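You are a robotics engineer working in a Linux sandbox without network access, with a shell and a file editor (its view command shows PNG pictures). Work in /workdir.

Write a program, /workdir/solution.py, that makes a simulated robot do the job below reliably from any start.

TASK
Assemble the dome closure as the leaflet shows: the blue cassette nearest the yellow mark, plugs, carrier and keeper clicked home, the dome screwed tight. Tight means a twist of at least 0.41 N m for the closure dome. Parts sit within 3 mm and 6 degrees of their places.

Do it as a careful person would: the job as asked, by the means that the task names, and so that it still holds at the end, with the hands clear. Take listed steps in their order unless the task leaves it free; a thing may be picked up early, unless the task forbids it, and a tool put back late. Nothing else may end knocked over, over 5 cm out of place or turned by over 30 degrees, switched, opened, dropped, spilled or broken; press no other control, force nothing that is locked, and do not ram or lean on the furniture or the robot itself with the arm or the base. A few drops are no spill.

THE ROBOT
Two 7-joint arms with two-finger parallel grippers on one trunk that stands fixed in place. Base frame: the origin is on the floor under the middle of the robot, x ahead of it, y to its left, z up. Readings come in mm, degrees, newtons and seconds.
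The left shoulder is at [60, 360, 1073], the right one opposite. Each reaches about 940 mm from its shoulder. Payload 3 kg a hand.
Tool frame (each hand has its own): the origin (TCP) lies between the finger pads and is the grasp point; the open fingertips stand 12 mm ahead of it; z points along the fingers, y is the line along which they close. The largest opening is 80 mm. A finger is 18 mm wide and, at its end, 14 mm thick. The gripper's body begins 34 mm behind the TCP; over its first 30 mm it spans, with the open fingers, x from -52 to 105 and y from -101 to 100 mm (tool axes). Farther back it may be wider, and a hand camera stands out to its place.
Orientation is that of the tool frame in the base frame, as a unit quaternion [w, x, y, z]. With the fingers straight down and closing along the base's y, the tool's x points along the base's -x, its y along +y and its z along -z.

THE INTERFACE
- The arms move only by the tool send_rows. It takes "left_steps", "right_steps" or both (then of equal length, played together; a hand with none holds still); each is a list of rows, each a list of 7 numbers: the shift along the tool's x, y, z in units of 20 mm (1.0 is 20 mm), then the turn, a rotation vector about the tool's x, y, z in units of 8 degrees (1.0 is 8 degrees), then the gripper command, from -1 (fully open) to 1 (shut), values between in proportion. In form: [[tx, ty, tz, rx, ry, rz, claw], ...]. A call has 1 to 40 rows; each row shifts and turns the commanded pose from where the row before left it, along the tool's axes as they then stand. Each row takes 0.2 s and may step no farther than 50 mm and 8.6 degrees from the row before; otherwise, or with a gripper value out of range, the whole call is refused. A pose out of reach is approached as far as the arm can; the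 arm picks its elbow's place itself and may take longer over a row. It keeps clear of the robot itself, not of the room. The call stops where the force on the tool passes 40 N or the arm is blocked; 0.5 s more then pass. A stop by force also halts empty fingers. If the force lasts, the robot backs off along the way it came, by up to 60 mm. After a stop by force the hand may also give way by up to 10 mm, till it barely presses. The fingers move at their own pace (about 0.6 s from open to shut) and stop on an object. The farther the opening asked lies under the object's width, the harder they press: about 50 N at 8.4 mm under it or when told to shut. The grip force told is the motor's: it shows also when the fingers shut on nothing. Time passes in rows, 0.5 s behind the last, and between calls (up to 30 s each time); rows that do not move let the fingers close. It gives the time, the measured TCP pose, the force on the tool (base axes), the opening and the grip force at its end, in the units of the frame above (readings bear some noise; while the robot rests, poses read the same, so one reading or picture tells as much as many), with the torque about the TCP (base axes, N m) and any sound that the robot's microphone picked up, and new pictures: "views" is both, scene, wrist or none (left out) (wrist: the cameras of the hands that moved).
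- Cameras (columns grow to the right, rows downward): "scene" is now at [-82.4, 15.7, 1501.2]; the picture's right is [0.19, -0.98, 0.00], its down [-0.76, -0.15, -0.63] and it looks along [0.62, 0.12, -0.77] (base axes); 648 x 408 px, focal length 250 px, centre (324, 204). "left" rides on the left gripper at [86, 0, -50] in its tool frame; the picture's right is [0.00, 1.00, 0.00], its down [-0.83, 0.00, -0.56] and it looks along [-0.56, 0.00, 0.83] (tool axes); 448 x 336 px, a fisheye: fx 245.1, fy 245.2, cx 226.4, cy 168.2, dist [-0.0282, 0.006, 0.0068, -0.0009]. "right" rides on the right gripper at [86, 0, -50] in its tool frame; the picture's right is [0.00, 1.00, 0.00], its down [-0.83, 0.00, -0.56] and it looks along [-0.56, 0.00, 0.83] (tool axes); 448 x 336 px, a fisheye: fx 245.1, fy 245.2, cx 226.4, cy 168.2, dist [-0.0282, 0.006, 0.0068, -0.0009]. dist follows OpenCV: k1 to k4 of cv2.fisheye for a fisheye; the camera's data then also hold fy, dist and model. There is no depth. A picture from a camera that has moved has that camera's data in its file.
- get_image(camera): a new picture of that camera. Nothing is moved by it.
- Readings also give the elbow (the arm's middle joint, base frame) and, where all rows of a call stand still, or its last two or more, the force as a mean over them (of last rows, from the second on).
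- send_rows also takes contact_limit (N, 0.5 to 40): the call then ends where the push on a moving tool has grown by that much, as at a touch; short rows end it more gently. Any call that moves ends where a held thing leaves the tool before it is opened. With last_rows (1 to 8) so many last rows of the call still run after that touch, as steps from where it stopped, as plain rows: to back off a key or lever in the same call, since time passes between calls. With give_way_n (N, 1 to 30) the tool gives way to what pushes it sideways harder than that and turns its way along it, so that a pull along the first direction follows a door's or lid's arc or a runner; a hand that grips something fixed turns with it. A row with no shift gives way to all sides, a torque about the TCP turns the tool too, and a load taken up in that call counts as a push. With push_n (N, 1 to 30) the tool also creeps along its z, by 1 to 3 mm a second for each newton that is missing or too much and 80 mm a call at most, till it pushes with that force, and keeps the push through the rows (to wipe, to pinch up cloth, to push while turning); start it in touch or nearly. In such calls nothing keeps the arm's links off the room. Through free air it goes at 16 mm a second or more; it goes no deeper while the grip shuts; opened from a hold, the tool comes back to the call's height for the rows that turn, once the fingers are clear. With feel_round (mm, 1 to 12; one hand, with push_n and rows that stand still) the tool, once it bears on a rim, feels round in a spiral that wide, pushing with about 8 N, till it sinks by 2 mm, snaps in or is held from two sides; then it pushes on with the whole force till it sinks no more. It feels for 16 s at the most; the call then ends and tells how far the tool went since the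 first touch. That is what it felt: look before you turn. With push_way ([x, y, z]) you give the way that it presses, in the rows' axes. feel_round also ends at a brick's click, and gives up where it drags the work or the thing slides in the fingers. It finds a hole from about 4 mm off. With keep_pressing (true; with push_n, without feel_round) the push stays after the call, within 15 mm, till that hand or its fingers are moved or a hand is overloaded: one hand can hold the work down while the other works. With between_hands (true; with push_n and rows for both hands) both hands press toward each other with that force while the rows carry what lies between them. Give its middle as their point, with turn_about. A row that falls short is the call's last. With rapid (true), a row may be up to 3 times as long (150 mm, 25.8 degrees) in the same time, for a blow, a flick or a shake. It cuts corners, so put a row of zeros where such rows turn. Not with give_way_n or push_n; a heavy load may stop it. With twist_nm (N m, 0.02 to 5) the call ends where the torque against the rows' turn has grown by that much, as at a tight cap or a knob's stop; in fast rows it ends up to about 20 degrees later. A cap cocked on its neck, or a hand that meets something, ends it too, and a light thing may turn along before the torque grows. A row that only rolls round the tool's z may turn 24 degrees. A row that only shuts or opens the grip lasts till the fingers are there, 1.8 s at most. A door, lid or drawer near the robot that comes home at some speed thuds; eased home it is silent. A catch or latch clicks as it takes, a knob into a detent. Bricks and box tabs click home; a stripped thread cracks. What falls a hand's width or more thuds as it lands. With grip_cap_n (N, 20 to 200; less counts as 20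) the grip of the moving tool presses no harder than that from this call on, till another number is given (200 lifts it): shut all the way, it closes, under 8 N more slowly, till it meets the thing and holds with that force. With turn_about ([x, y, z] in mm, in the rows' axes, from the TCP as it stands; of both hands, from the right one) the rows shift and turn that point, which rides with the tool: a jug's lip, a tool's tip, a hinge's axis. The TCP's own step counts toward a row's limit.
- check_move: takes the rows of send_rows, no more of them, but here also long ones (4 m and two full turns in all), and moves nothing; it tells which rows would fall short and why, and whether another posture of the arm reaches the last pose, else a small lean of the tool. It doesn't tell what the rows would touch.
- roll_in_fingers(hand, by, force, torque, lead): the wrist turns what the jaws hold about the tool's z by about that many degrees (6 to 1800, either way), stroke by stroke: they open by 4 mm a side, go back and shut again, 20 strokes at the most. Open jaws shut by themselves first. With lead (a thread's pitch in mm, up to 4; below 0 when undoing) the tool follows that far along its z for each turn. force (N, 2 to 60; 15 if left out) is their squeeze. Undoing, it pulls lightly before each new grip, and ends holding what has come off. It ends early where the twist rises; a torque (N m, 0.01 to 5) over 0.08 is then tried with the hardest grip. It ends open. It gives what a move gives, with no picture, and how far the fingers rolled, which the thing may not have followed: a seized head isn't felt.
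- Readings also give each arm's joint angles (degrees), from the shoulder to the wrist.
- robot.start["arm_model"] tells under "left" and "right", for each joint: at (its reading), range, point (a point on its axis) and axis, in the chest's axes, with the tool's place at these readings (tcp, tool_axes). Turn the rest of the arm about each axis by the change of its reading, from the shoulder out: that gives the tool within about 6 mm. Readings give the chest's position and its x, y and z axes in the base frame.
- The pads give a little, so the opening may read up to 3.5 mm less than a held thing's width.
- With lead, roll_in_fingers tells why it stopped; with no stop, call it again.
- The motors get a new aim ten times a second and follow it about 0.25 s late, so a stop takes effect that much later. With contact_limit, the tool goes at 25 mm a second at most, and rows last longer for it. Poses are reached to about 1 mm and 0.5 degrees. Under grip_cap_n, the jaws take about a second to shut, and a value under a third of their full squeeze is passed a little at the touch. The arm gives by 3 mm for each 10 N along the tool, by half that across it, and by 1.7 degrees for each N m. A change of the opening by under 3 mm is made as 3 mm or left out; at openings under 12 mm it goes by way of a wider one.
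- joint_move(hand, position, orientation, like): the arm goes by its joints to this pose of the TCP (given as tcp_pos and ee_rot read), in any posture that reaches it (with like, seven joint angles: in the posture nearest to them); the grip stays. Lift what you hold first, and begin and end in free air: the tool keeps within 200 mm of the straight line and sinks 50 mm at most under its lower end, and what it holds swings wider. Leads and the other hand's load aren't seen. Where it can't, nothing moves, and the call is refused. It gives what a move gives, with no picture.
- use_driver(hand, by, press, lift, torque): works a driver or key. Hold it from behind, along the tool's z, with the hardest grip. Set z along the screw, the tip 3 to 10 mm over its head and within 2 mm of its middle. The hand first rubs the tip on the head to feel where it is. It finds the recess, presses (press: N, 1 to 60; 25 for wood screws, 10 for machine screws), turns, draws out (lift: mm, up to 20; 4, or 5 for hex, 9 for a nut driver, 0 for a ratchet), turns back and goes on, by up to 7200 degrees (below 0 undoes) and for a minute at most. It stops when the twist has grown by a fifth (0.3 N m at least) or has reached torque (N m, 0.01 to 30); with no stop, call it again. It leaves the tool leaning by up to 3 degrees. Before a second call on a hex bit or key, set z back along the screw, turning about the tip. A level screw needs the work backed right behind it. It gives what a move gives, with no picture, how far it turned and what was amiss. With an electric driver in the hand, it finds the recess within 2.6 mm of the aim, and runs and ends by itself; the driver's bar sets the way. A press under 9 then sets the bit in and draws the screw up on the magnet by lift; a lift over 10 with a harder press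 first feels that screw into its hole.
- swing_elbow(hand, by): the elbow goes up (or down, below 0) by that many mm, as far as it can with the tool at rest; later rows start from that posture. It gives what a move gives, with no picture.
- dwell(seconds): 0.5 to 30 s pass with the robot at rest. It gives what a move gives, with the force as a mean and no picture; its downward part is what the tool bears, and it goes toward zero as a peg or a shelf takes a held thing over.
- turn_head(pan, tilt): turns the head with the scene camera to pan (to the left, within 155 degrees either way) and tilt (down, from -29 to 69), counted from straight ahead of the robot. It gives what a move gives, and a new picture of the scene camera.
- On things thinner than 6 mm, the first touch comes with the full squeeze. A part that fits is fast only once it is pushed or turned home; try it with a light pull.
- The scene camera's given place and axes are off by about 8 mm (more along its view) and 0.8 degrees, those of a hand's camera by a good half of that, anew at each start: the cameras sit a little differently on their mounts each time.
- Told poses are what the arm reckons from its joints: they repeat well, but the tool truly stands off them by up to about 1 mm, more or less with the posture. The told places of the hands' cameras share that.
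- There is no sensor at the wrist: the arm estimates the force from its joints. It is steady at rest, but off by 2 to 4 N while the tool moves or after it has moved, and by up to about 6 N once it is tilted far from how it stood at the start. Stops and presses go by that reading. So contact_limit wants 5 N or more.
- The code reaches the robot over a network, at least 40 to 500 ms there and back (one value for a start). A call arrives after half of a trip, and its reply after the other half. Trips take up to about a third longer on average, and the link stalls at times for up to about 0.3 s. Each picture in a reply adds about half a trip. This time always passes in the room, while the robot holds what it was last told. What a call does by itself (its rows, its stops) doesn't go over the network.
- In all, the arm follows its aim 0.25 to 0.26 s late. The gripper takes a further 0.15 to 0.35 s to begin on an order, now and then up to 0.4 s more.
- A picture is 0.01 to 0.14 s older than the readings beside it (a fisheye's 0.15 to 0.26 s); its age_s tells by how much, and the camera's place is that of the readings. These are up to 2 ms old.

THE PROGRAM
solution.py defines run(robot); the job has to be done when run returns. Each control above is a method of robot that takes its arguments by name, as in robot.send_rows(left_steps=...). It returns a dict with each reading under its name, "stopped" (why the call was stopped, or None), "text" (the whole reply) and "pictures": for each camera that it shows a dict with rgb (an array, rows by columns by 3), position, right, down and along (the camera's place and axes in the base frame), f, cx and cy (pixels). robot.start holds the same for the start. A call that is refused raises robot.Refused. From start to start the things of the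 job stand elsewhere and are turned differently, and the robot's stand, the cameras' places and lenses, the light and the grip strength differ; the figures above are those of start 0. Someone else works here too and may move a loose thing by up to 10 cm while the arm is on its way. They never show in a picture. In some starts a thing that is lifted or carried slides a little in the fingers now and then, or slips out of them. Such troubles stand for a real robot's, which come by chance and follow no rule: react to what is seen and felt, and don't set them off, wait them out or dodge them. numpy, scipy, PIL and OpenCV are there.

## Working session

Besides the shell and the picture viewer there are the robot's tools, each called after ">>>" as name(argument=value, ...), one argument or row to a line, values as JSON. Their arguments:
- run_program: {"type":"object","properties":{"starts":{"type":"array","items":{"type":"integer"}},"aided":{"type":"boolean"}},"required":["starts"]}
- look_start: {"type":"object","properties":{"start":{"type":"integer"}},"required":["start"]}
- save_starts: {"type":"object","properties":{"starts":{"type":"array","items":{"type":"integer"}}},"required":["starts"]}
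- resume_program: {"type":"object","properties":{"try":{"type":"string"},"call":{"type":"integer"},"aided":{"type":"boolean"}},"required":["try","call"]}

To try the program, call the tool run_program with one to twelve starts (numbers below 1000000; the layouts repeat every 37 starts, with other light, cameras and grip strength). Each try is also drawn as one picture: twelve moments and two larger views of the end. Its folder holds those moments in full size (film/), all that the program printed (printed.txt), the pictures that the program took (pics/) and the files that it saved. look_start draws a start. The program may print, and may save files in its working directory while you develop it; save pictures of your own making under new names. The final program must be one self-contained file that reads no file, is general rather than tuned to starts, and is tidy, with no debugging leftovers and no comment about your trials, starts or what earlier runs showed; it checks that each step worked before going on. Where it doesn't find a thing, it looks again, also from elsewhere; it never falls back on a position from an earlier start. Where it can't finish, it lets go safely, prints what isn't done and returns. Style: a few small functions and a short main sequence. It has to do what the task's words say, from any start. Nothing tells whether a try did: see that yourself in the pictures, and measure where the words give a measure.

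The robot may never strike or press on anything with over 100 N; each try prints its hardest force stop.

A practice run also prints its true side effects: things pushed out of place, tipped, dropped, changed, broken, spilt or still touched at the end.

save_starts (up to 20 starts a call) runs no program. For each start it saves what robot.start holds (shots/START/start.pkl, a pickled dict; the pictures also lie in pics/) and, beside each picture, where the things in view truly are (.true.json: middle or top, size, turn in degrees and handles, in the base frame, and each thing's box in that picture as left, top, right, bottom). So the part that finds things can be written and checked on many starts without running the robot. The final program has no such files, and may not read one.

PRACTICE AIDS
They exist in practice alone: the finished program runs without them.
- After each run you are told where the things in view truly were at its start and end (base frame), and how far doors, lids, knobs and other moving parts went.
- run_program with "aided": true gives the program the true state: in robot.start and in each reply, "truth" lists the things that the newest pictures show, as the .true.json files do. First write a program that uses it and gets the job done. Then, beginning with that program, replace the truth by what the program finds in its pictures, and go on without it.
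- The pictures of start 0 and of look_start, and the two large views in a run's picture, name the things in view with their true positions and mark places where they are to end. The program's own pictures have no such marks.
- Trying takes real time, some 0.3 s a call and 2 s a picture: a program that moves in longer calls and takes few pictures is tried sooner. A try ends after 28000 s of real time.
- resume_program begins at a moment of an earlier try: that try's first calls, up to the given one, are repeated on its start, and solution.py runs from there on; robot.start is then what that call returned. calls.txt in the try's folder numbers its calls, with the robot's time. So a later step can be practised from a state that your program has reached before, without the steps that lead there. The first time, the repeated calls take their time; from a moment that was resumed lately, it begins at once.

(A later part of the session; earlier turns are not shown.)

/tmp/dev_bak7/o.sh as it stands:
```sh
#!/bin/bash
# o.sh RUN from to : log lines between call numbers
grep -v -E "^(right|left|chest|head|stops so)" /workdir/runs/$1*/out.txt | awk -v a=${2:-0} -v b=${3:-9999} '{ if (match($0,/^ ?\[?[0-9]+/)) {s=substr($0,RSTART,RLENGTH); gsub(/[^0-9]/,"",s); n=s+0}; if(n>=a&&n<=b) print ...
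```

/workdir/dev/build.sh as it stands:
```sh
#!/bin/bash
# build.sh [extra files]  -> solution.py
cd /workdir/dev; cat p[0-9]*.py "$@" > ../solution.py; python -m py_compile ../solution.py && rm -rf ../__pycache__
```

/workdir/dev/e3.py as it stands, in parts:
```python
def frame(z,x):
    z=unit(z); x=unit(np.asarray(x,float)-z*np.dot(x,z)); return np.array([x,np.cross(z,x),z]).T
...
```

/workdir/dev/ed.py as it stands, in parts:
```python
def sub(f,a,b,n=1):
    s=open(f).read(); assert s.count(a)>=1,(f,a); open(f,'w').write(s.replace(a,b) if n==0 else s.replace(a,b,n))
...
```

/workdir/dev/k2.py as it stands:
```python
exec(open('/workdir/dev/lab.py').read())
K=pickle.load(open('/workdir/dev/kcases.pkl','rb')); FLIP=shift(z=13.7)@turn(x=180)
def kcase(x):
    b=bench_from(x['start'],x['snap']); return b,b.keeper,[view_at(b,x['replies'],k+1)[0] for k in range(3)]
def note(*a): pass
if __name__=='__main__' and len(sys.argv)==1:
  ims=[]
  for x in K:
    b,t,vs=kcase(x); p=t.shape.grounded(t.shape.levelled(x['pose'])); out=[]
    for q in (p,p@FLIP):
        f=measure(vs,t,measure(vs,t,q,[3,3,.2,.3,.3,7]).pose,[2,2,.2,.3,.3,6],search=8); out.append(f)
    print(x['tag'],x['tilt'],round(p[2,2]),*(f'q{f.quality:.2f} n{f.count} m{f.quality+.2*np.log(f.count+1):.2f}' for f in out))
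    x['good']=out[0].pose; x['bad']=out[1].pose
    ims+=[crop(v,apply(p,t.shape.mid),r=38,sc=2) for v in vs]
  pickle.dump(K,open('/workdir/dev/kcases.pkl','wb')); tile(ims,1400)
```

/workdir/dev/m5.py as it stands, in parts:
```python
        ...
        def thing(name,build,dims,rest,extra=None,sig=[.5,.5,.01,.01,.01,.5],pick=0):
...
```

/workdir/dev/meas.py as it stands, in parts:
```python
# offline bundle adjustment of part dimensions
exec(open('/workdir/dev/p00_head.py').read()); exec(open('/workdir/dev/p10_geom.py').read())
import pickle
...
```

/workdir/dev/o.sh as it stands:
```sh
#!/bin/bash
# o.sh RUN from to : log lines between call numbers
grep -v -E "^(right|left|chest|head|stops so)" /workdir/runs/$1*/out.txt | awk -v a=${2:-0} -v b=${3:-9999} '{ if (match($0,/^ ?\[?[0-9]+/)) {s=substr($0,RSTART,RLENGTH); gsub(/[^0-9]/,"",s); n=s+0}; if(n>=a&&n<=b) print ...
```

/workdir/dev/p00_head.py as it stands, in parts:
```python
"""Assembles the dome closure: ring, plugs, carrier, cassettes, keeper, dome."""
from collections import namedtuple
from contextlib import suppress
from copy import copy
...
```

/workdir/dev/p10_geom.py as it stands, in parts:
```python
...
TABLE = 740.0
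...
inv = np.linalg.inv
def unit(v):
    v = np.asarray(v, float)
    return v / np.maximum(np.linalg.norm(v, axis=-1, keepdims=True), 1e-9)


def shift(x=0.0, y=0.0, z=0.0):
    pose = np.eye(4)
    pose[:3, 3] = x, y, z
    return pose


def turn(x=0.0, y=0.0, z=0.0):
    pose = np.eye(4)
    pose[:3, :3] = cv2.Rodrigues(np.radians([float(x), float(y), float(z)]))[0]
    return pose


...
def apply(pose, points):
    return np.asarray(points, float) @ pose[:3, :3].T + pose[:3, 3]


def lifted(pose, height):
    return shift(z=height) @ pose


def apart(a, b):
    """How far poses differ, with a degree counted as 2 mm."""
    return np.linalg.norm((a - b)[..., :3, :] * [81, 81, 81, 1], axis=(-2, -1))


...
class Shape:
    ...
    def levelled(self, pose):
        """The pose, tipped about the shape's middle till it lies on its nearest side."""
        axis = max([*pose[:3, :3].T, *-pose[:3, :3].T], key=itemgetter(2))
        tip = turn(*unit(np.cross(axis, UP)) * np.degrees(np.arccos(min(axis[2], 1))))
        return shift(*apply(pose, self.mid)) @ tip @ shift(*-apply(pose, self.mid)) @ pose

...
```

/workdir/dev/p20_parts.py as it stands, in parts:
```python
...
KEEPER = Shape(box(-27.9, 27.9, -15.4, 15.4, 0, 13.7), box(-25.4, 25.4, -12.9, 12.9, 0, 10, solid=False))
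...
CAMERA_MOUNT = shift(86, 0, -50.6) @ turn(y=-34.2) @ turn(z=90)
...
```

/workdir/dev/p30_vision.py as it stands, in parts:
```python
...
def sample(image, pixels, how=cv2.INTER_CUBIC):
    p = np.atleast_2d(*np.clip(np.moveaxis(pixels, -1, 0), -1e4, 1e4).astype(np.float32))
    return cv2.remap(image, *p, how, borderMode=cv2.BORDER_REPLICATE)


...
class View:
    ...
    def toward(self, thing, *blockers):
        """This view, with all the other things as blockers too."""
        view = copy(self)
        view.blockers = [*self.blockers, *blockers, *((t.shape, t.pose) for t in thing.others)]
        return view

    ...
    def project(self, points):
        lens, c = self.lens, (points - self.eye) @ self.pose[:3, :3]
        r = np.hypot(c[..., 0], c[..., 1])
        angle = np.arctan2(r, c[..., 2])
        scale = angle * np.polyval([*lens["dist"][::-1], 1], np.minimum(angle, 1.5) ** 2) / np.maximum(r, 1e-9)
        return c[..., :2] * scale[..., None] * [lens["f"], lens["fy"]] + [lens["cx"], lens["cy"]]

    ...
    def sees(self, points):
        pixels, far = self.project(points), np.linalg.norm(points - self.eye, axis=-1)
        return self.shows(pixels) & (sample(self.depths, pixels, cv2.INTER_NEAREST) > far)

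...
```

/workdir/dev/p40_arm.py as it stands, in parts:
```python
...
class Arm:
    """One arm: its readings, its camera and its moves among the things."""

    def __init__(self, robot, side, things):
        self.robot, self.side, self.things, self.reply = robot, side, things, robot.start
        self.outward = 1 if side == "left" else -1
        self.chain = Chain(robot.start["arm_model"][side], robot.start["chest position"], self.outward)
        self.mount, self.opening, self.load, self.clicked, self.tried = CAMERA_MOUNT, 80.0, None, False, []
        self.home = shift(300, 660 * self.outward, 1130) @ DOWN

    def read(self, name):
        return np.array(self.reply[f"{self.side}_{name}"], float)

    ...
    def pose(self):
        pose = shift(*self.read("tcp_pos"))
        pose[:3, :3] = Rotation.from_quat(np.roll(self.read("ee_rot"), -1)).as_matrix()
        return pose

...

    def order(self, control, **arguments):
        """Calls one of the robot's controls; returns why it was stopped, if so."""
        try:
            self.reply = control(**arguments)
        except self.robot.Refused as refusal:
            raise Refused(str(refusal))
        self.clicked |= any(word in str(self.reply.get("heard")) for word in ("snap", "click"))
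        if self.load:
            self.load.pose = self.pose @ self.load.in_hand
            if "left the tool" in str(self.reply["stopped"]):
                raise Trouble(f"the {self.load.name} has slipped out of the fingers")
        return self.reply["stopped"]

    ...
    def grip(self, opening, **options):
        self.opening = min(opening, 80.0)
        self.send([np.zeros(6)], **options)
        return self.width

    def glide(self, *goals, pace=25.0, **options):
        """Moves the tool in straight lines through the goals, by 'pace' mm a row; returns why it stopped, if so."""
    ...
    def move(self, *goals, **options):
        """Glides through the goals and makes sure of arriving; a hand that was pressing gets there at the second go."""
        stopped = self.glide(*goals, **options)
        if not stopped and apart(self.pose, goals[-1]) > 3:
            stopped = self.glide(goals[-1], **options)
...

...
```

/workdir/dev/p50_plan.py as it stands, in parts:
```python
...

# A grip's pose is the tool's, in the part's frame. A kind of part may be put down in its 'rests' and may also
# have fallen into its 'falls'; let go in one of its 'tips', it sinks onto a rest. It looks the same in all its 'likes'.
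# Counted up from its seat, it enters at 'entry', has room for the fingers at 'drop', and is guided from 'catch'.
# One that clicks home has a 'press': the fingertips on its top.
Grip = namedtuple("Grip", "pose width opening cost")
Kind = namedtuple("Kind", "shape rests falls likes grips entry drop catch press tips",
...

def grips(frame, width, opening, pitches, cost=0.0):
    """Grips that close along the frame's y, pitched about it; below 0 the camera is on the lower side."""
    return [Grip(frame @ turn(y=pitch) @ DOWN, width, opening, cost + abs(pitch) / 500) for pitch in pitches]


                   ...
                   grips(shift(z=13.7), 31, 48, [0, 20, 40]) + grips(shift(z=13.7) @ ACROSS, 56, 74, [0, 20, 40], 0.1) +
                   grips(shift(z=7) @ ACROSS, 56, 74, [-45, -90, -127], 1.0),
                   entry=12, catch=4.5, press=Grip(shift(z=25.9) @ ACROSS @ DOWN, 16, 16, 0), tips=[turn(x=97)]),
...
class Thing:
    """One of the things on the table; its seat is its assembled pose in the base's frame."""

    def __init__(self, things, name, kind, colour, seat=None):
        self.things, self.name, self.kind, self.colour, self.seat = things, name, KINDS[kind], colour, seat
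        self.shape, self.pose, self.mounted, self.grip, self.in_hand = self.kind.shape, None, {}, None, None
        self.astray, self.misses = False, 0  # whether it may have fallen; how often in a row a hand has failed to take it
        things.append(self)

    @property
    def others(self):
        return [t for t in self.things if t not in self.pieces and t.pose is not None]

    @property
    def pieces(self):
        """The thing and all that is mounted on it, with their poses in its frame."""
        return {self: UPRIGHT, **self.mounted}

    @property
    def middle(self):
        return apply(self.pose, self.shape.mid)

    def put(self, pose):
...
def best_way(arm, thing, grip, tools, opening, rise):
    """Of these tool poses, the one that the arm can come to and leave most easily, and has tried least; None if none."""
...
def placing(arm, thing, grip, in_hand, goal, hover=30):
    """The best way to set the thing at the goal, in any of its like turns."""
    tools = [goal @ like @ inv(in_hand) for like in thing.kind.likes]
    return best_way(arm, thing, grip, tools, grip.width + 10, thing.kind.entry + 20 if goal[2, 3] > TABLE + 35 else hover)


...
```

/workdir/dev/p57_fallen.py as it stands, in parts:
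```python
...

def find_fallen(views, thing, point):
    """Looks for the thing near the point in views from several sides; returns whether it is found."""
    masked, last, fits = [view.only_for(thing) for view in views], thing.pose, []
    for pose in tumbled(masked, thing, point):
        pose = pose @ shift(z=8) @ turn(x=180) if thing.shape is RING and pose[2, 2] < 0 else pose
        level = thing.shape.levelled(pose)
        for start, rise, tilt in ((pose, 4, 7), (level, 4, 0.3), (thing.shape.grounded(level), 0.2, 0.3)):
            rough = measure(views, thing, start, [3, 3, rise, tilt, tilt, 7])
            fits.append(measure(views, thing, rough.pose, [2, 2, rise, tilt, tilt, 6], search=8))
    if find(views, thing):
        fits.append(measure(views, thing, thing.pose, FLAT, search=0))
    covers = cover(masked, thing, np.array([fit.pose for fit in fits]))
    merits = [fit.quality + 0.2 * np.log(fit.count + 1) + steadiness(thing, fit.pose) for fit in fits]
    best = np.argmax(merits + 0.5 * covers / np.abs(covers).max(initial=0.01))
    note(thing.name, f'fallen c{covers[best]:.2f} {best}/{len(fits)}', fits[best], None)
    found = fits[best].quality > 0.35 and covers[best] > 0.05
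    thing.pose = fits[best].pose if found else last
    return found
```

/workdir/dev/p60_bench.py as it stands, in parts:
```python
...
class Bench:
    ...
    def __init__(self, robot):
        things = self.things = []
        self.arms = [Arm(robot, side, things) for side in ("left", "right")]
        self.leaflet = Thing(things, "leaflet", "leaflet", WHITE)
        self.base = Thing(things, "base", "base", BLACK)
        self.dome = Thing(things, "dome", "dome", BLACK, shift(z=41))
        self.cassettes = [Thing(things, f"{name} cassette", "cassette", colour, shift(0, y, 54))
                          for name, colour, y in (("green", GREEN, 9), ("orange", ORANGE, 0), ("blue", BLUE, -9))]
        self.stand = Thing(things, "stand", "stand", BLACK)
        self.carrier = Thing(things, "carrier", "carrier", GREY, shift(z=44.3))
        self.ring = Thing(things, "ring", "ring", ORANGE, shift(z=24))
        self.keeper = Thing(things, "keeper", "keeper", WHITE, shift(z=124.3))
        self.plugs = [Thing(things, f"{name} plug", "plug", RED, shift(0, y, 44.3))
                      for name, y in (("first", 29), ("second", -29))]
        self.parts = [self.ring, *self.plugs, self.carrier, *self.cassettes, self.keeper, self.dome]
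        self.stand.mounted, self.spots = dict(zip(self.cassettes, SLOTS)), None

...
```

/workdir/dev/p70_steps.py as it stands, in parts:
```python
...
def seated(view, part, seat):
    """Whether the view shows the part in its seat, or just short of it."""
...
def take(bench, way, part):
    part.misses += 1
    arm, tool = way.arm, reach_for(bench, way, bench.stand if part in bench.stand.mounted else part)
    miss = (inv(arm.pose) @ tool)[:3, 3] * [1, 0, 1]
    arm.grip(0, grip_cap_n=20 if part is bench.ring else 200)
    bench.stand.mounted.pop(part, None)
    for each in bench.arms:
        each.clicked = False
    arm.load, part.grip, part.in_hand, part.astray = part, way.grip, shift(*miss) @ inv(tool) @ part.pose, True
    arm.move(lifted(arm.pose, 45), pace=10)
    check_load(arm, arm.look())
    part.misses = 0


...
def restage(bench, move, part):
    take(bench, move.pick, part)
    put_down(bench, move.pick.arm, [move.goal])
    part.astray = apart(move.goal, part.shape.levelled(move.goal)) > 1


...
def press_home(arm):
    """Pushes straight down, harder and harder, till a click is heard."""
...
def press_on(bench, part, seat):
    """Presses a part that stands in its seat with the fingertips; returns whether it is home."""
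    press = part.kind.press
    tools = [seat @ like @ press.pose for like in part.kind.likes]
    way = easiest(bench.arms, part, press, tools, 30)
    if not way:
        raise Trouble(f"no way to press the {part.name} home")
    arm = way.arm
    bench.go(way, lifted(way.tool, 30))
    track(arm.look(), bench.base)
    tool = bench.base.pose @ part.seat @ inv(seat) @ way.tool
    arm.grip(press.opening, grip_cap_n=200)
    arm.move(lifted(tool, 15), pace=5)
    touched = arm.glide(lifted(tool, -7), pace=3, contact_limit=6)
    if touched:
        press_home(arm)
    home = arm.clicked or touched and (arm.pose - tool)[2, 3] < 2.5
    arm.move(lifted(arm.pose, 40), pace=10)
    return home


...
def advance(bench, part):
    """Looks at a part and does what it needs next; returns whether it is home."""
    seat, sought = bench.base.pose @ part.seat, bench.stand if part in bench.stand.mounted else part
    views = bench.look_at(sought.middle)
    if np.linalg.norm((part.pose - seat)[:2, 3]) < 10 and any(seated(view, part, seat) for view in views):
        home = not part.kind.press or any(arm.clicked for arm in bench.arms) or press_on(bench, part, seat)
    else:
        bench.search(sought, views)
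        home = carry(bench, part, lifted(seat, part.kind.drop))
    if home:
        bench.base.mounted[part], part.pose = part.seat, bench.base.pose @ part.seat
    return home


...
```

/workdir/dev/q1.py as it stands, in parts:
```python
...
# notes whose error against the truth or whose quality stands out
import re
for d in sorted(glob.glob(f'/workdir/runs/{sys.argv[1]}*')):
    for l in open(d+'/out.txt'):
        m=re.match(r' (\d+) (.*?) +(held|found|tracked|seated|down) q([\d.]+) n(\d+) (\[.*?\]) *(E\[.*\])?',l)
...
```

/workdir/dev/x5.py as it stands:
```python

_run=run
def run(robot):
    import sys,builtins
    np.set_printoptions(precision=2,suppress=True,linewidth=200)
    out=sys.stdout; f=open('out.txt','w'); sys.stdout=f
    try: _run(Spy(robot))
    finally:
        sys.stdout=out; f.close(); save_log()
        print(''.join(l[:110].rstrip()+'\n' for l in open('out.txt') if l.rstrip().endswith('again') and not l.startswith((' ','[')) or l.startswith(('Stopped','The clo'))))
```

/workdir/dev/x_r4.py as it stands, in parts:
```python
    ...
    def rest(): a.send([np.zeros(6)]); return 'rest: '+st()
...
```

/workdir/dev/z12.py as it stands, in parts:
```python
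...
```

View /tmp/a.png

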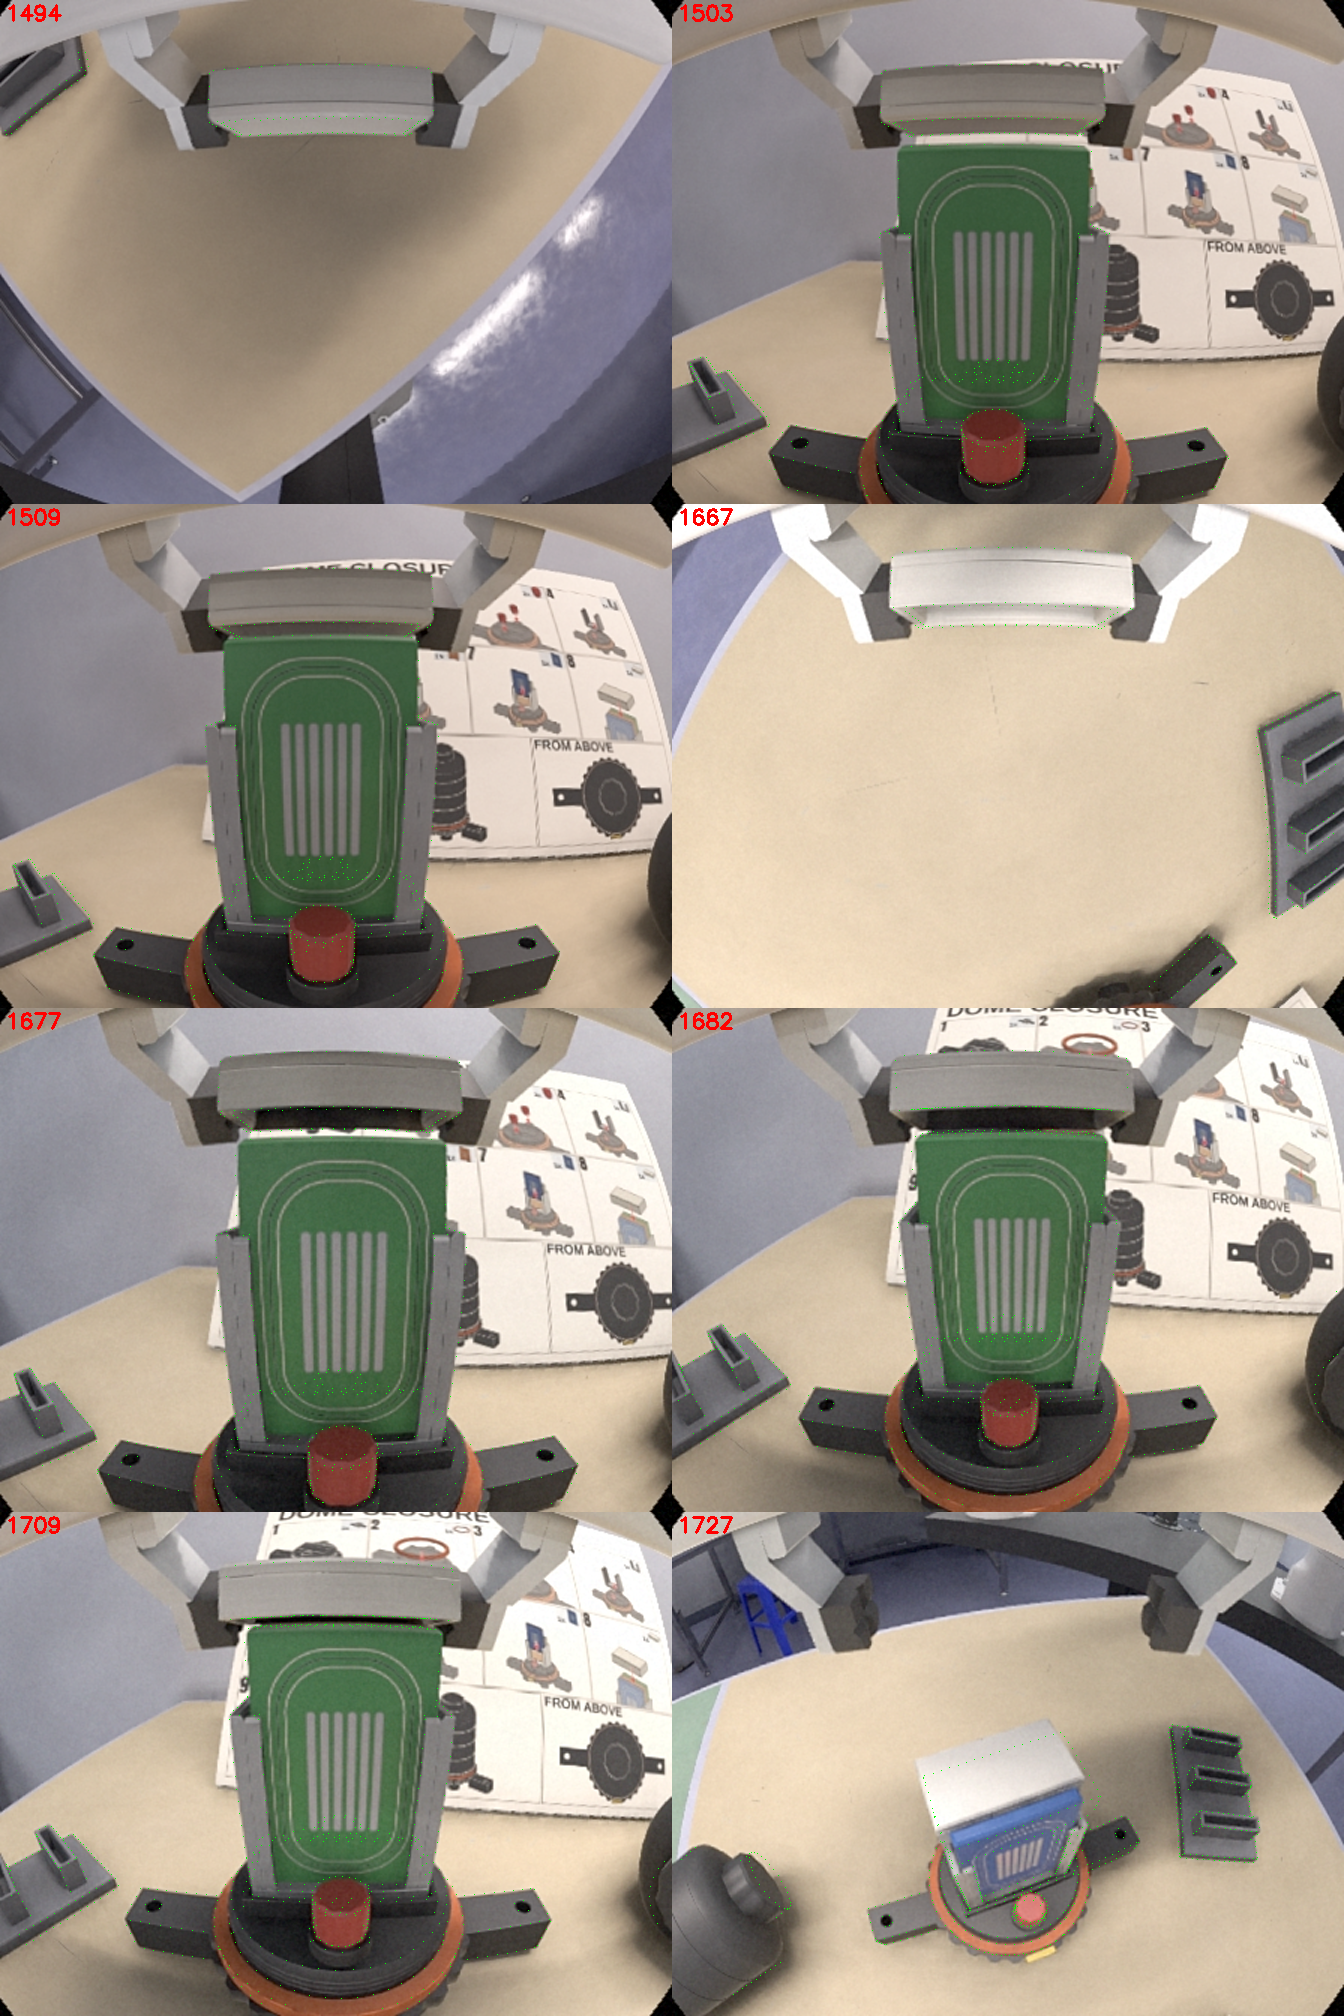

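```bash
cd /workdir/dev; export OMP_NUM_THREADS=1 OPENBLAS_NUM_THREADS=1; cat > /tmp/e.py <<'E'
import sys; sys.path.insert(0,'/workdir/dev')
from ed import *
sub('p00_head.py','from collections import namedtuple\n','import re\nfrom collections import namedtuple\n')
sub('p40_arm.py','''    def __init__(self, robot, side, things):
        self.robot, self.side, self.things, self.reply = robot, side, things, robot.start
''','''    def __init__(self, robot, side, things, sounds):
        self.robot, self.side, self.things, self.sounds, self.reply = robot, side, things, sounds, robot.start
''')
sub('p40_arm.py','self.mount, self.opening, self.load, self.clicked, self.tried = CAMERA_MOUNT, 80.0, None, False, []','self.mount, self.opening, self.load, self.tried = CAMERA_MOUNT, 80.0, None, []')
sub('p40_arm.py','''    def order(self, control''','''    @property
    def clicked(self):
        """Whether the part that was taken last has clicked home, and hasn't popped out since."""
        return self.sounds[-1:] not in ([], ["pop"])

    def order(self, control''')
sub('p40_arm.py','''        self.clicked |= any(word in str(self.reply.get("heard")) for word in ("snap", "click"))
''','''        self.sounds.extend(re.findall("snap|click|pop", str(self.reply.get("heard"))))
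''')
sub('p60_bench.py','''        things = self.things = []
        self.arms = [Arm(robot, side, things) for side in ("left", "right")]
''','''        things, sounds = [], []
        self.things, self.arms = things, [Arm(robot, side, things, sounds) for side in ("left", "right")]
''')
sub('p70_steps.py','''    for each in bench.arms:
        each.clicked = False
''','''    arm.sounds.clear()
''')
sub('p70_steps.py','''    part.astray = apart(move.goal, part.shape.levelled(move.goal)) > 1
''','''    part.astray = part is bench.keeper or apart(move.goal, part.shape.levelled(move.goal)) > 1
''')
sub('p70_steps.py','returns whether it is home."""\n    press = part.kind.press','returns whether it clicks home."""\n    press = part.kind.press')
sub('p70_steps.py','''    touched = arm.glide(lifted(tool, -7), pace=3, contact_limit=6)
    if touched:
        press_home(arm)
    home = arm.clicked or touched and (arm.pose - tool)[2, 3] < 2.5
    arm.move(lifted(arm.pose, 40), pace=10)
    return home
''','''    if arm.glide(lifted(tool, -7), pace=3, contact_limit=6):
        press_home(arm)
    arm.move(lifted(arm.pose, 40), pace=10)
    return arm.clicked
''')
sub('p70_steps.py','''    if np.linalg.norm((part.pose - seat)[:2, 3]) < 10 and any(seated(view, part, seat) for view in views):
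        home = not part.kind.press or any(arm.clicked for arm in bench.arms) or press_on(bench, part, seat)
    else:
''','''    home = np.linalg.norm((part.pose - seat)[:2, 3]) < 10 and any(seated(view, part, seat) for view in views)
    if home and part.kind.press:
        home = bench.arms[0].clicked or press_on(bench, part, seat)
    if not home:
''')
# keeper's side grips only turn it over
sub('p50_plan.py','''# A grip's pose is the tool's, in the part's frame. A kind of part may be put down in its 'rests' and may also
# have fallen''','''# A grip's pose is the tool's, in the part's frame; one that is 'for_turning' doesn't serve to set the part in.
# A kind of part may be put down in its 'rests' and may also have fallen''')
sub('p50_plan.py','''have fallen into its 'falls'; let go in one of its 'tips', it sinks onto a rest. It looks the same in all its 'likes'.
''','''have fallen into its 'falls'; let go in one of its 'tips',
# it sinks onto a rest. It looks the same in all its 'likes'.
''')
sub('p50_plan.py','Grip = namedtuple("Grip", "pose width opening cost")','Grip = namedtuple("Grip", "pose width opening cost for_turning", defaults=[False])')
sub('p50_plan.py','def grips(frame, width, opening, pitches, cost=0.0):','def grips(frame, width, opening, pitches, cost=0.0, for_turning=False):')
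sub('p50_plan.py','width, opening, cost + abs(pitch) / 500) for pitch','width, opening, cost + abs(pitch) / 500, for_turning) for pitch')
sub('p50_plan.py','[-45, -90, -127], 1.0),','[-45, -90, -127], 1.0, for_turning=True),')
sub('p50_plan.py','''    tools = [goal @ like @ inv(in_hand) for like in thing.kind.likes]
    return best_way(arm, thing, grip, tools, grip.width + 10, thing.kind.entry + 20 if goal[2, 3] > TABLE + 35 else hover)
''','''    high = goal[2, 3] > TABLE + 35
    tools = [] if high and grip.for_turning else [goal @ like @ inv(in_hand) for like in thing.kind.likes]
    return best_way(arm, thing, grip, tools, grip.width + 10, thing.kind.entry + 20 if high else hover)
''')
sub('p57_fallen.py','''def find_fallen(''','''def right_way_round(views, keeper, pose):
    """The keeper's pose, or that turned over: its hollow side is unevenly shaded, its closed side is not."""
    over, face = pose @ shift(z=13.7) @ turn(x=180), list(product(range(-21, 22, 3), range(-8, 9, 4), [0]))
    evidence = 0
    for view, (side, sign) in product(views, ((pose, 1), (over, -1))):
        points = apply(side, face)[view.toward(keeper).sees(apply(side, face))[0]]
        if len(points) > 30 and side[:3, 2] @ unit(side[:3, 3] - view.eye) > 0.25:
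            evidence += sign * (np.log(sample(view.rgb, view.project(points)).mean(-1) + 1).std() - 0.09)
    note('hollow', round(evidence, 2))
    return pose if evidence >= 0 else over


def find_fallen(''')
sub('p57_fallen.py','''    thing.pose = fits[best].pose if found else last
''','''    thing.pose = fits[best].pose if found else last
    if found and thing.shape is KEEPER:
        thing.pose = right_way_round(views, thing, thing.pose)
''')
E
python /tmp/e.py && sed -n 1,14p p50_plan.py; cat load.py; cat > k4.py <<'E'
import sys; sys.argv.append('x')
exec(open('/workdir/dev/k2.py').read())
import time
def note(*a):
    if a[0]=='hollow': print('ev',a[1],end=' ')
for x in K:
    b,t,vs=kcase(x); print(x['tag'].ljust(10),end=' ')
    for q in (x['good'],x['bad']):
        r=right_way_round(vs,t,q); print('ok' if r[:3,2]@x['good'][:3,2]>0 else 'WRONG',end=' | ')
    t0=time.time(); f=find_fallen(vs,t,apply(x['good'],t.shape.mid)+[8,-8,0]); print(f,round(t.pose[:3,2]@x['good'][:3,2],2),(t.middle-x['truth']['centre']).round(1),round(time.time()-t0),flush=True)
E
python k4.py
```

```text
# ---------------------------------------------------------------- ways to hold and move a part

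# A grip's pose is the tool's, in the part's frame; one that is 'for_turning' doesn't serve to set the part in.
# A kind of part may be put down in its 'rests' and may also have fallen into its 'falls'; let go in one of its 'tips',
# it sinks onto a rest. It looks the same in all its 'likes'.
# Counted up from its seat, it enters at 'entry', has room for the fingers at 'drop', and is guided from 'catch'.
# One that clicks home has a 'press': the fingertips on its top.
Grip = namedtuple("Grip", "pose width opening cost for_turning", defaults=[False])
Kind = namedtuple("Kind", "shape rests falls likes grips entry drop catch press tips",
                  defaults=([], [np.eye(4)], [], 0, 0, 0, None, []))
Way = namedtuple("Way", "cost arm grip tool angles")
Move = namedtuple("Move", "cost pick goal")
import pickle,time,json,glob
for f in sorted(glob.glob('/workdir/dev/p[0-9]*.py')): exec(open(f).read())
np.set_printoptions(precision=2,suppress=True,linewidth=200)
def start_of(s): return pickle.load(open(f'/workdir/shots/{s}/start.pkl','rb'))
def things_of(s):
    th={}
    for c in ['scene','left','right']:
        for t in json.load(open(f'/workdir/shots/{s}/pics/000_{c}.true.json'))['things']: th[(t['name'],tuple(t['centre']))]=t
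    return list(th.values())
def tile(ims,W=1500,path='/tmp/a.png'):
    rows=[[]]
    for im in ims:
        if rows[-1] and sum(i.shape[1] for i in rows[-1])+im.shape[1]>W: rows.append([])
        rows[-1].append(im)
    W=max(sum(i.shape[1] for i in r) for r in rows); out=[]
    for r in rows:
        H=max(i.shape[0] for i in r); R=np.hstack([np.pad(i,((0,H-i.shape[0]),(0,0),(0,0))) for i in r]); out.append(np.pad(R,((0,0),(0,W-R.shape[1]),(0,0))))
    cv2.imwrite(path,np.vstack(out))
def note(*a): pass
t135:777   ev 0.23 ok | ev -0.23 ok | ev 0.23 True 1.0 [ 0.2  0.6 -0.2] 15
t155:973   ev 0.24 ok | ev -0.24 ok | ev 0.24 True 1.0 [ 1.7 -1.9 -0.3] 15
t130:805   ev 0.2 ok | ev -0.22 ok | ev 0.2 True 1.0 [-0.4 -0.8 -0.1] 15
t130:864   ev 0.3 ok | ev -0.29 ok | ev 0.3 True 1.0 [-0.9 -0.3 -0.2] 21
t130:938   ev 0.2 ok | ev -0.21 ok | ev 0.2 True 1.0 [ 0.2  0.5 -0.1] 18
t130:1269  ev 0.19 ok | ev -0.2 ok | ev 0.2 True 1.0 [-0.7  0.4  0.7] 16
t130:1460  ev 0.22 ok | ev -0.21 ok | ev 0.22 True 1.0 [ 0.  -0.1 -0.1] 16
t130:1696  ev 0.11 ok | ev -0.11 ok | ev 0.12 True 1.0 [-0.2 -0.2 -0.5] 15
t130:1824  ev 0.07 ok | ev -0.07 ok | ev -0.07 True 1.0 [ 1.  -0.4 -0.6] 16
t131:1784  ev 0.24 ok | ev -0.24 ok | ev 0.24 True 1.0 [-0.   0.8 -0.8] 14
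t167:647   ev 0.24 ok | ev -0.24 ok | ev 0.24 True 1.0 [ 0.   0.1 -0.1] 16
t170:556   ev 0.22 ok | ev -0.22 ok | ev 0.22 True 1.0 [ 0.2  0.7 -1. ] 18
t176:452   ev 0.23 ok | ev -0.23 ok | ev 0.23 True 1.0 [-0.3 -0.1  0.2] 16
t183:462   ev 0.24 ok | ev -0.24 ok | ev 0.24 True 1.0 [-0.5  0.5 -0.2] 16
1014:1430  ev 0.24 ok | ev -0.24 ok | ev 0.28 True 1.0 [-1.   0.5  0.6] 16
1014:1479  ev 0.13 ok | ev -0.13 ok | ev 0.13 True 1.0 [-0.6  0.2 -0.6] 17
1014:1602  ev 0.28 ok | ev -0.28 ok | ev 0.28 True 1.0 [-0.  -0.9 -0.1] 18
1014:1654  ev 0.2 ok | ev -0.2 ok | ev 0.21 True 1.0 [ 0.1 -0.4  0.1] 18
```

```bash
cd /workdir/dev; cat mkr2.py; cut -c1-300 x_r2.py | tail -30; cut -c1-200 x_r4.py | tail -20
```

```text
# mkr2.py RUN call part [last part] -> x_r2.py : resume from a snapshot (dev only)
exec(open('/workdir/dev/rp.py').read())
import base64
L,start,N=run_of(sys.argv[1]); c=int(sys.argv[2]); s=[s for _,s in N if s['n']<=c][-1]
for side,a in zip(('left','right'),s['arms']): a[3].clear()
blob=base64.b64encode(pickle.dumps((s,start['arm_model'],start['chest position']))).decode()
open('x_r2.py','w').write(f'''
import base64
SNAP,MODEL,CHEST=pickle.loads(base64.b64decode({blob!r}))
def run(robot):
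    robot.start.update({{'arm_model':MODEL,'chest position':CHEST}})
    b=Bench(robot); T={{t.name:t for t in b.things}}; b.spots=SNAP['spots']
    for n,(pose,m,ih,g) in SNAP['things'].items():
        t=T[n]; t.pose=pose; t.mounted={{T[k]:o for k,o in m.items()}}; t.in_hand=ih; t.grip=t.kind.grips[g[0]] if g else None
    for a,(mount,op,load,reply) in zip(b.arms,SNAP['arms']): a.mount=mount; a.opening=op; a.load=T.get(load)
    first,last=T[{sys.argv[3]!r}],T[{sys.argv[-1]!r}]; first.astray=True; b.stand.mounted.pop(first,None)
    try:
        for part in b.parts[b.parts.index(first):b.parts.index(last)+1]: persist(b,advance,part)
        if last is b.dome: persist(b,screw,b.dome)
        print("The closure part done")
    except Trouble as e: print('Stopped',e)
''')

import base64
SNAP,MODEL,CHEST=pickle.loads(base64.b64decode('gASVlCsAAAAAAAB9lCiMAW6UTSUDjAVzcG90c5SMFm51bXB5Ll9jb3JlLm11bHRpYXJyYXmUjAxfcmVjb25zdHJ1Y3SUk5SMBW51bXB5lIwHbmRhcnJheZSTlEsAhZRDAWKUh5RSlChLAU0MAUsChpRoBowFZHR5cGWUk5SMAmY4lImIh5RSlChLA4wBPJROTk5K/////0r/////SwB0lGKJQsAQAAAAAAAAACByQAAAAAAAwHLAAAAAAABg
def run(robot):
    robot.start.update({'arm_model':MODEL,'chest position':CHEST})
    b=Bench(robot); T={t.name:t for t in b.things}; b.spots=SNAP['spots']
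    for n,(pose,m,ih,g) in SNAP['things'].items():
        t=T[n]; t.pose=pose; t.mounted={T[k]:o for k,o in m.items()}; t.in_hand=ih; t.grip=t.kind.grips[g[0]] if g else None
    for a,(mount,op,load,reply) in zip(b.arms,SNAP['arms']): a.mount=mount; a.opening=op; a.load=T.get(load)
    first,last=T['keeper'],T['dome']; first.astray=True; b.stand.mounted.pop(first,None)
    try:
        for part in b.parts[b.parts.index(first):b.parts.index(last)+1]: persist(b,advance,part)
        if last is b.dome: persist(b,screw,b.dome)
        print("The closure part done")
    except Trouble as e: print('Stopped',e)

MODEL,CHEST={'left': {'at': [10.87, -1.78, 6.24, 131.7, 0.25, 50.06, 16.94], 'range': [[-164.0, 164.0], [-99.0, 99.0], [-164.0, 164.0], [6.0, 174.0], [-164.0, 164.0], [-33.0, 179.0], [-209.0, 119.0]],
def run(robot):
    robot.start.update({'arm_model':MODEL,'chest position':CHEST})
    a=Arm(robot,'left',[]); a.opening=0
    def st(): return f"{a.reply.get('heard')} z{a.pose[2,3]:.1f} F{a.read('contact_force')[2]:.0f}"
    def push(f,**k): a.send([np.zeros(6)]*7,push_n=f,push_way=(-a.pose[2,:3]).tolist(),**k); return f'p{f}: '+st()
    def rest(): a.send([np.zeros(6)]); return 'rest: '+st()
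    def op(): a.grip(a.width+11); s='open: '+st(); a.grip(0); return s+' | shut: '+st()
    for i in range(6): print('A',push(30),'|',rest())
    for i in range(8): print('B',push(30),'|',op())
    for i in range(8): print('C',push(30,keep_pressing=True),'|',push(5),'|',op())
    for i in range(8): print('D',push(30),'|',rest(),'|',op())
    for i in range(8): print('E',push(30,keep_pressing=True),'|',op())
```

```bash
cd /workdir/dev; export OMP_NUM_THREADS=1 OPENBLAS_NUM_THREADS=1; sed -i 's/a.load=T.get(load)$/a.load=None; a.opening=float(a.width)/' mkr2.py; python mkr2.py 052_start1016 420 'second plug' carrier && ./build.sh x_truth.py x_log.py x_r2.py x5.py; tail -22 ../solution.py | head -12 | cut -c1-160
```

```text
def run(robot):
    robot.start.update({'arm_model':MODEL,'chest position':CHEST})
    b=Bench(robot); T={t.name:t for t in b.things}; b.spots=SNAP['spots']
    for n,(pose,m,ih,g) in SNAP['things'].items():
        t=T[n]; t.pose=pose; t.mounted={T[k]:o for k,o in m.items()}; t.in_hand=ih; t.grip=t.kind.grips[g[0]] if g else None
    for a,(mount,op,load,reply) in zip(b.arms,SNAP['arms']): a.mount=mount; a.opening=op; a.load=None; a.opening=float(a.width)
    first,last=T['second plug'],T['carrier']; first.astray=True; b.stand.mounted.pop(first,None)
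    try:
        for part in b.parts[b.parts.index(first):b.parts.index(last)+1]: persist(b,advance,part)
        if last is b.dome: persist(b,screw,b.dome)
        print("The closure part done")
    except Trouble as e: print('Stopped',e)
```

>>> resume_program(
  try="052_start1016",
  call=420,
  aided=true,
)

```text
start 1016: the program ran to its end; ended at 839 s after 61 calls; force stops 0; side effects: none; picture: runs/054_start1016/film.png
truly, at the start (base frame, mm): closure base middle [648.0, 24.0, 766.0], turned -100.0 degrees; blue splice cassette middle [594.0, 209.0, 788.0], turned -58.0 degrees; orange splice cassette middle [630.0, 231.0, 788.0], turned -58.0 degrees; green splice cassette middle [558.0, 186.0, 788.0], turned -58.0 degrees; sealing ring middle [627.0, -267.0, 744.0], turned 139.0 degrees; port plug middle [786.0, -48.0, 748.0], turned 24.0 degrees; port plug middle [768.0, -104.0, 748.0], turned 116.0 degrees; cassette carrier middle [587.0, -132.0, 755.0], turned 68.0 degrees; cassette keeper middle [523.0, 43.0, 747.0], turned 38.0 degrees; closure dome middle [806.0, -209.0, 787.0], turned 176.0 degrees; slotted stand middle [594.0, 209.0, 753.0], turned -58.0 degrees
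truly, at the end (base frame, mm): closure base middle [652.0, 60.0, 766.0], turned -84.0 degrees; blue splice cassette middle [594.0, 209.0, 788.0], turned -58.0 degrees; orange splice cassette middle [630.0, 231.0, 788.0], turned -58.0 degrees; green splice cassette middle [558.0, 186.0, 788.0], turned -58.0 degrees; sealing ring middle [652.0, 61.0, 768.0], turned 176.0 degrees; port plug middle [623.0, 57.0, 795.0], turned 61.0 degrees; port plug middle [680.0, 64.0, 795.0], turned 67.0 degrees; cassette carrier middle [652.0, 60.0, 819.0], turned 96.0 degrees; cassette keeper middle [523.0, 43.0, 747.0], turned 38.0 degrees; closure dome middle [806.0, -209.0, 787.0], turned 176.0 degrees; slotted stand middle [594.0, 209.0, 753.0], turned -58.0 degrees; leaflet middle [1027.0, 42.0, 873.0], turned -98.0 degrees
The closure part done
```

```bash
cd /workdir/dev; export OMP_NUM_THREADS=1 OPENBLAS_NUM_THREADS=1; ./o.sh 054_start1016 0 100 | head -40; python z12.py 054; python mkr2.py 052_start1014 1392 keeper && ./build.sh x_truth.py x_log.py x_r2.py x5.py
```

```text
 7 second plug seated q0.62 n107 [-0.3 0.1 -0.7 -0. -0.5 0. ] E[0. 0. -1.]
 7 colour 0.94
 11 base tracked q0.71 n711 [-0.9 0.3 -0.1 -0. 0. -0. ] E[-0. 1. 0.]
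[15] push22 [623.6 56.6 818.5] F[-5. 2. 19.] w0.0 heard: snap
 23 carrier found q0.63 n315 [-1. -0.2 -0. 0. 2.7 0. ] E[-0. -0. -0.]
 23 PLAN carrier right [0] 0.9 direct
 40 carrier tracked q0.61 n302 [0.3 -0.9 -0.4 0. 0.3 -0. ] E[0. -1. -0.]
 43 carrier tracked q0.54 n298 [-0.1 0.3 0.2 -0. -0.1 0. ] E[0. -0. -0.]
 46 carrier held q0.54 n298 [0.1 0.1 0.1 -0.2 0.3 -0. ] E[-0. -0. -1.]
 46 carrier loose q0.51 n298 [0.3 0.1 -0. -0.1 0.4 -0. ] E[-0. -0. -0.]
 53 carrier held q0.62 n298 [0.1 0.1 0. -0.2 0.2 -0. ] E[-0. -0. 0.]
 53 carrier loose q0.63 n298 [0.1 0.1 0.1 -0.2 0.3 -0. ] E[-0. -0. 0.]
 53 base tracked q0.59 n687 [-0. -0.5 -0.5 -0. 0. 0.1] E[-0. -0. -0.]
 55 carrier held q0.58 n289 [0.2 0.1 0.1 -0.2 0.1 -0.1] E[0. -1. 0.]
 55 carrier loose q0.59 n289 [0.3 0.1 0.1 -0.2 -0.1 -0.1] E[0. -1. 0.]
 55 base tracked q0.48 n609 [0.2 0.1 -0.2 -0. 0. -0. ] E[-0. 0. -0.]
[57] in (0, 0) [650.3 59.3 847.7] F[-1. 2. 1.] w58.0 touch 
 57 off [-0.3 -0.2 6.3 0. -0.3 -0.1]
[58] push12 [650.5 59.4 847.2] F[-2. -2. 10.] w58.0 
[59] push22 [650.2 59.2 843. ] F[-2. -3. 19.] w58.0 heard: snap
The closure part done
054_start1016 | blue@55[-154,-42,22]t0 orange@55[-172,-4,22]t0 green@55[-135,-80,22]t0 sealing ring@55[-1,0,2]t0 plug-@55[0,-29,29]t0 plug+@55[-1,29,29]t0 carrier@55[0,-1,63]t0 keeper@55[3,-130,-19]t0 dome@55[284,125,21]t90
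      [(15, 'snap'), (59, 'snap')]
```

>>> resume_program(
  try="052_start1014",
  call=1392,
  aided=true,
)

```text
start 1014: the program ran to its end; ended at 4278 s after 988 calls; force stops 0; side effects: none; picture: runs/055_start1014/film.png
truly, at the start (base frame, mm): closure base middle [763.0, 75.0, 766.0], turned 141.0 degrees; blue splice cassette middle [625.0, 196.0, 788.0], turned -57.0 degrees; orange splice cassette middle [660.0, 219.0, 788.0], turned -57.0 degrees; green splice cassette middle [590.0, 173.0, 788.0], turned -57.0 degrees; sealing ring middle [827.0, -245.0, 744.0], turned -40.0 degrees; port plug middle [476.0, -74.0, 748.0], turned -38.0 degrees; port plug middle [563.0, -127.0, 748.0], turned 72.0 degrees; cassette carrier middle [449.0, 114.0, 755.0], turned 129.0 degrees; cassette keeper middle [735.0, -125.0, 747.0], turned 114.0 degrees; closure dome middle [923.0, -81.0, 787.0], turned 73.0 degrees; slotted stand middle [625.0, 196.0, 753.0], turned -57.0 degrees
truly, at the end (base frame, mm): closure base middle [757.0, 68.0, 766.0], turned 142.0 degrees; blue splice cassette middle [762.0, 76.0, 834.0], turned -38.0 degrees; orange splice cassette middle [757.0, 68.0, 834.0], turned 142.0 degrees; green splice cassette middle [751.0, 61.0, 834.0], turned -38.0 degrees; sealing ring middle [756.0, 68.0, 768.0], turned 94.0 degrees; port plug middle [739.0, 46.0, 795.0], turned -128.0 degrees; cassette carrier middle [757.0, 68.0, 818.0], turned 142.0 degrees; cassette keeper middle [575.0, -44.0, 756.0], turned 45.0 degrees; closure dome middle [923.0, -81.0, 787.0], turned 73.0 degrees; slotted stand middle [604.0, 184.0, 753.0], turned -70.0 degrees
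keeper: the keeper has slipped out of the fingers; trying again
Stopped the keeper keeps failing
```

```bash
cd /workdir/dev; export OMP_NUM_THREADS=1 OPENBLAS_NUM_THREADS=1; ./o.sh 055_start1014 0 2000 | grep -v -E "loose|base tracked|colour|tracked|found" | head -90
```

```text
 38 keeper fallen c0.35 20/49 q0.53 n823 [759.6 -122.2 753.7 101.1 -148.9 0. ] E[-1. 1. -0.]
 38 hollow 0.26
 38 PLAN keeper right [8] 9.7 [516.8 -0. 757. 74.4 -74.4 -65.8]
 52 keeper held q0.70 n172 [-0.1 -0. -0.2 -0. -0.1 0.1] E[-1. 0. 0.]
 87 keeper fallen c0.13 29/49 q0.68 n652 [505. 0.6 755.4 69.3 69.3 69.2] E[-0. 1. -1.]
 87 hollow -0.08
 87 PLAN keeper left [7] 2.1 [516.8 -0. 755.4 69.3 -69.3 -69.3]
 109 keeper held q0.43 n240 [-0.2 -0.6 -0.5 0.1 0.4 -0. ] E[-2. 0. -1.]
 144 keeper fallen c0.28 25/49 q0.77 n746 [517.2 -0.7 756. -69.3 -69.3 69.3] E[0. 0. -0.]
 144 hollow 0.15
 144 PLAN keeper right [7] 2.7 [516.8 -0. 755.4 69.3 -69.3 -69.3]
 166 keeper held q0.58 n229 [0.2 -0. 0.5 -0. 0.3 0. ] E[-0. 1. 1.]
 209 keeper fallen c0.07 48/49 q0.69 n721 [515.8 -0.3 754.9 -69.4 -69.1 69.1] E[-1. -0. -1.]
 209 hollow 0.15
 209 PLAN keeper left [6] 3.6 [514.8 4.8 755.4 84.9 -35.2 -35.2]
 222 keeper held q0.41 n241 [-0.1 0.2 -0.1 -0. 0.4 0. ] E[-0. -0. -1.]
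 259 keeper fallen c0.26 15/49 q0.66 n746 [515.8 5.2 755.7 -41.1 -99.7 100.5] E[-0. -1. -0.]
 259 hollow 0.25
 259 PLAN keeper right [7] 4.3 [514.8 -4.8 755.4 41.8 -100.8 -100.8]
 281 keeper held q0.60 n228 [-0. -0. -0. -0.3 0.1 0.1] E[-1. 1. 0.]
keeper: the keeper has slipped out of the fingers; trying again
[284] TROUBLE [300.4 659.9 1129.9] F[-0. -0. -2.] w79.9 
[284] TROUBLE [508.2 -0.1 785.4] F[-2. 2. -0.] w31.6 stopped (right hand): the held thing left the tool; the commanded pose is now the measured one
 342 keeper fallen c0.10 19/49 q0.23 n652 [475.5 3.8 755. -57. 85.6 -85.6] E[-4. -4. 8.]
 425 keeper fallen c0.25 5/49 q0.74 n840 [485.9 4.5 753.7 -109.3 143. 0. ] E[-0. -0. -0.]
 425 hollow 0.33
 425 PLAN keeper left [8] 11.6 [574.8 -35.2 757. 91.5 -37.9 -33.5]
 437 keeper held q0.48 n176 [0.1 -0.1 0.1 0.1 0. 0.1] E[-0. -0. 1.]
 476 keeper fallen c0.19 16/49 q0.69 n653 [566.2 -43.9 755.7 41.2 101.4 101.4] E[-0. 0. -0.]
 476 hollow -0.17
 476 PLAN keeper right [7] 3.6 [576.8 -40. 755.4 69.3 -69.3 -69.3]
 498 keeper held q0.60 n229 [-0.2 -0. -0.3 -0.1 -0. 0. ] E[-0. 0. -0.]
 530 keeper fallen c0.18 6/49 q0.75 n654 [562.9 -40.3 755.2 -69.8 69.5 -68.8] E[-0. -0. -1.]
 530 hollow -0.15
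 530 PLAN keeper left [7] 3.9 [576.8 -40. 755.4 69.3 -69.3 -69.3]
 553 keeper held q0.39 n240 [-0.1 0.5 -0.3 -0.1 0. 0. ] E[-2. -1. -1.]
 605 keeper fallen c0.11 48/49 q0.69 n746 [576.6 -39.8 756.4 69.2 -69.4 -69.3] E[-0. 0. 0.]
 605 hollow 0.21
 605 PLAN keeper right [6] 4.6 [516.8 -0. 755.4 69.3 -69.3 -69.3]
 627 keeper held q0.44 n231 [-0.3 -0. -0.5 -0. -0. 0. ] E[-1. 1. 0.]
 661 keeper fallen c0.06 48/49 q0.69 n746 [518.2 -0.2 755.3 69.2 -69.4 -69.4] E[-1. -0. -1.]
 661 hollow 0.26
 661 PLAN keeper left [6] 6.1 [510. 6.8 755.4 90. -0. -0. ]
 683 keeper held q0.57 n230 [0.1 0.1 0. -0.1 0.3 0.1] E[-0. 0. 0.]
 716 keeper fallen c0.22 48/49 q0.57 n747 [510.8 7.2 755.6 90. 0.2 0.2] E[-0. -1. -0.]
 716 hollow 0.05
 716 PLAN keeper right [6] 6.0 [514.8 -4.8 755.4 41.8 -100.8 -100.8]
 738 keeper held q0.33 n229 [-0.1 -0. -0.1 -0. -0.4 0. ] E[-1. -1. 25.]
 776 keeper fallen c0.36 48/49 q0.78 n749 [516.9 -6.7 755.4 41.5 -101.1 -101.1] E[0. 0. -1.]
 776 hollow 0
 776 PLAN keeper left [7] 6.6 [574.8 -35.2 755.4 84.9 -35.2 -35.2]
 798 keeper held q0.43 n241 [-0.1 0.2 -0.1 0.1 0.2 -0.1] E[-2. 2. -0.]
 839 keeper fallen c0.17 48/49 q0.72 n746 [564.2 -44. 755.2 41.8 100.8 100.8] E[0. -0. -1.]
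 839 hollow -0.15
 839 PLAN keeper left [6] 5.8 [574.8 44.8 755.4 84.9 -35.2 -35.2]
 862 keeper held q0.55 n241 [0. -0.4 0. -0.2 -0.5 0. ] E[-1. -1. -0.]
 906 keeper fallen c0.22 48/49 q0.58 n746 [575.1 46.4 755.2 -41.8 -100.8 100.8] E[-1. 1. -1.]
 906 hollow 0.11
 906 PLAN keeper right [7] 4.6 [574.8 -44.8 755.4 41.8 -100.8 -100.8]
 917 keeper held q0.52 n228 [-0.1 -0.1 -0.4 0. 0.4 -0. ] E[-1. 1. -1.]
 960 keeper fallen c0.22 8/49 q0.71 n747 [575.3 -45.2 755.4 -84.9 -35.1 35.1] E[-1. -0. -1.]
 960 hollow 0.07
 960 PLAN keeper right [6] 5.9 [574.8 -44.8 755.4 41.8 -100.8 -100.8]
 982 keeper held q0.52 n228 [-0.1 -0.2 -0.2 -0. -0.2 -0. ] E[-0. 0. -1.]
Stopped the keeper keeps failing
```

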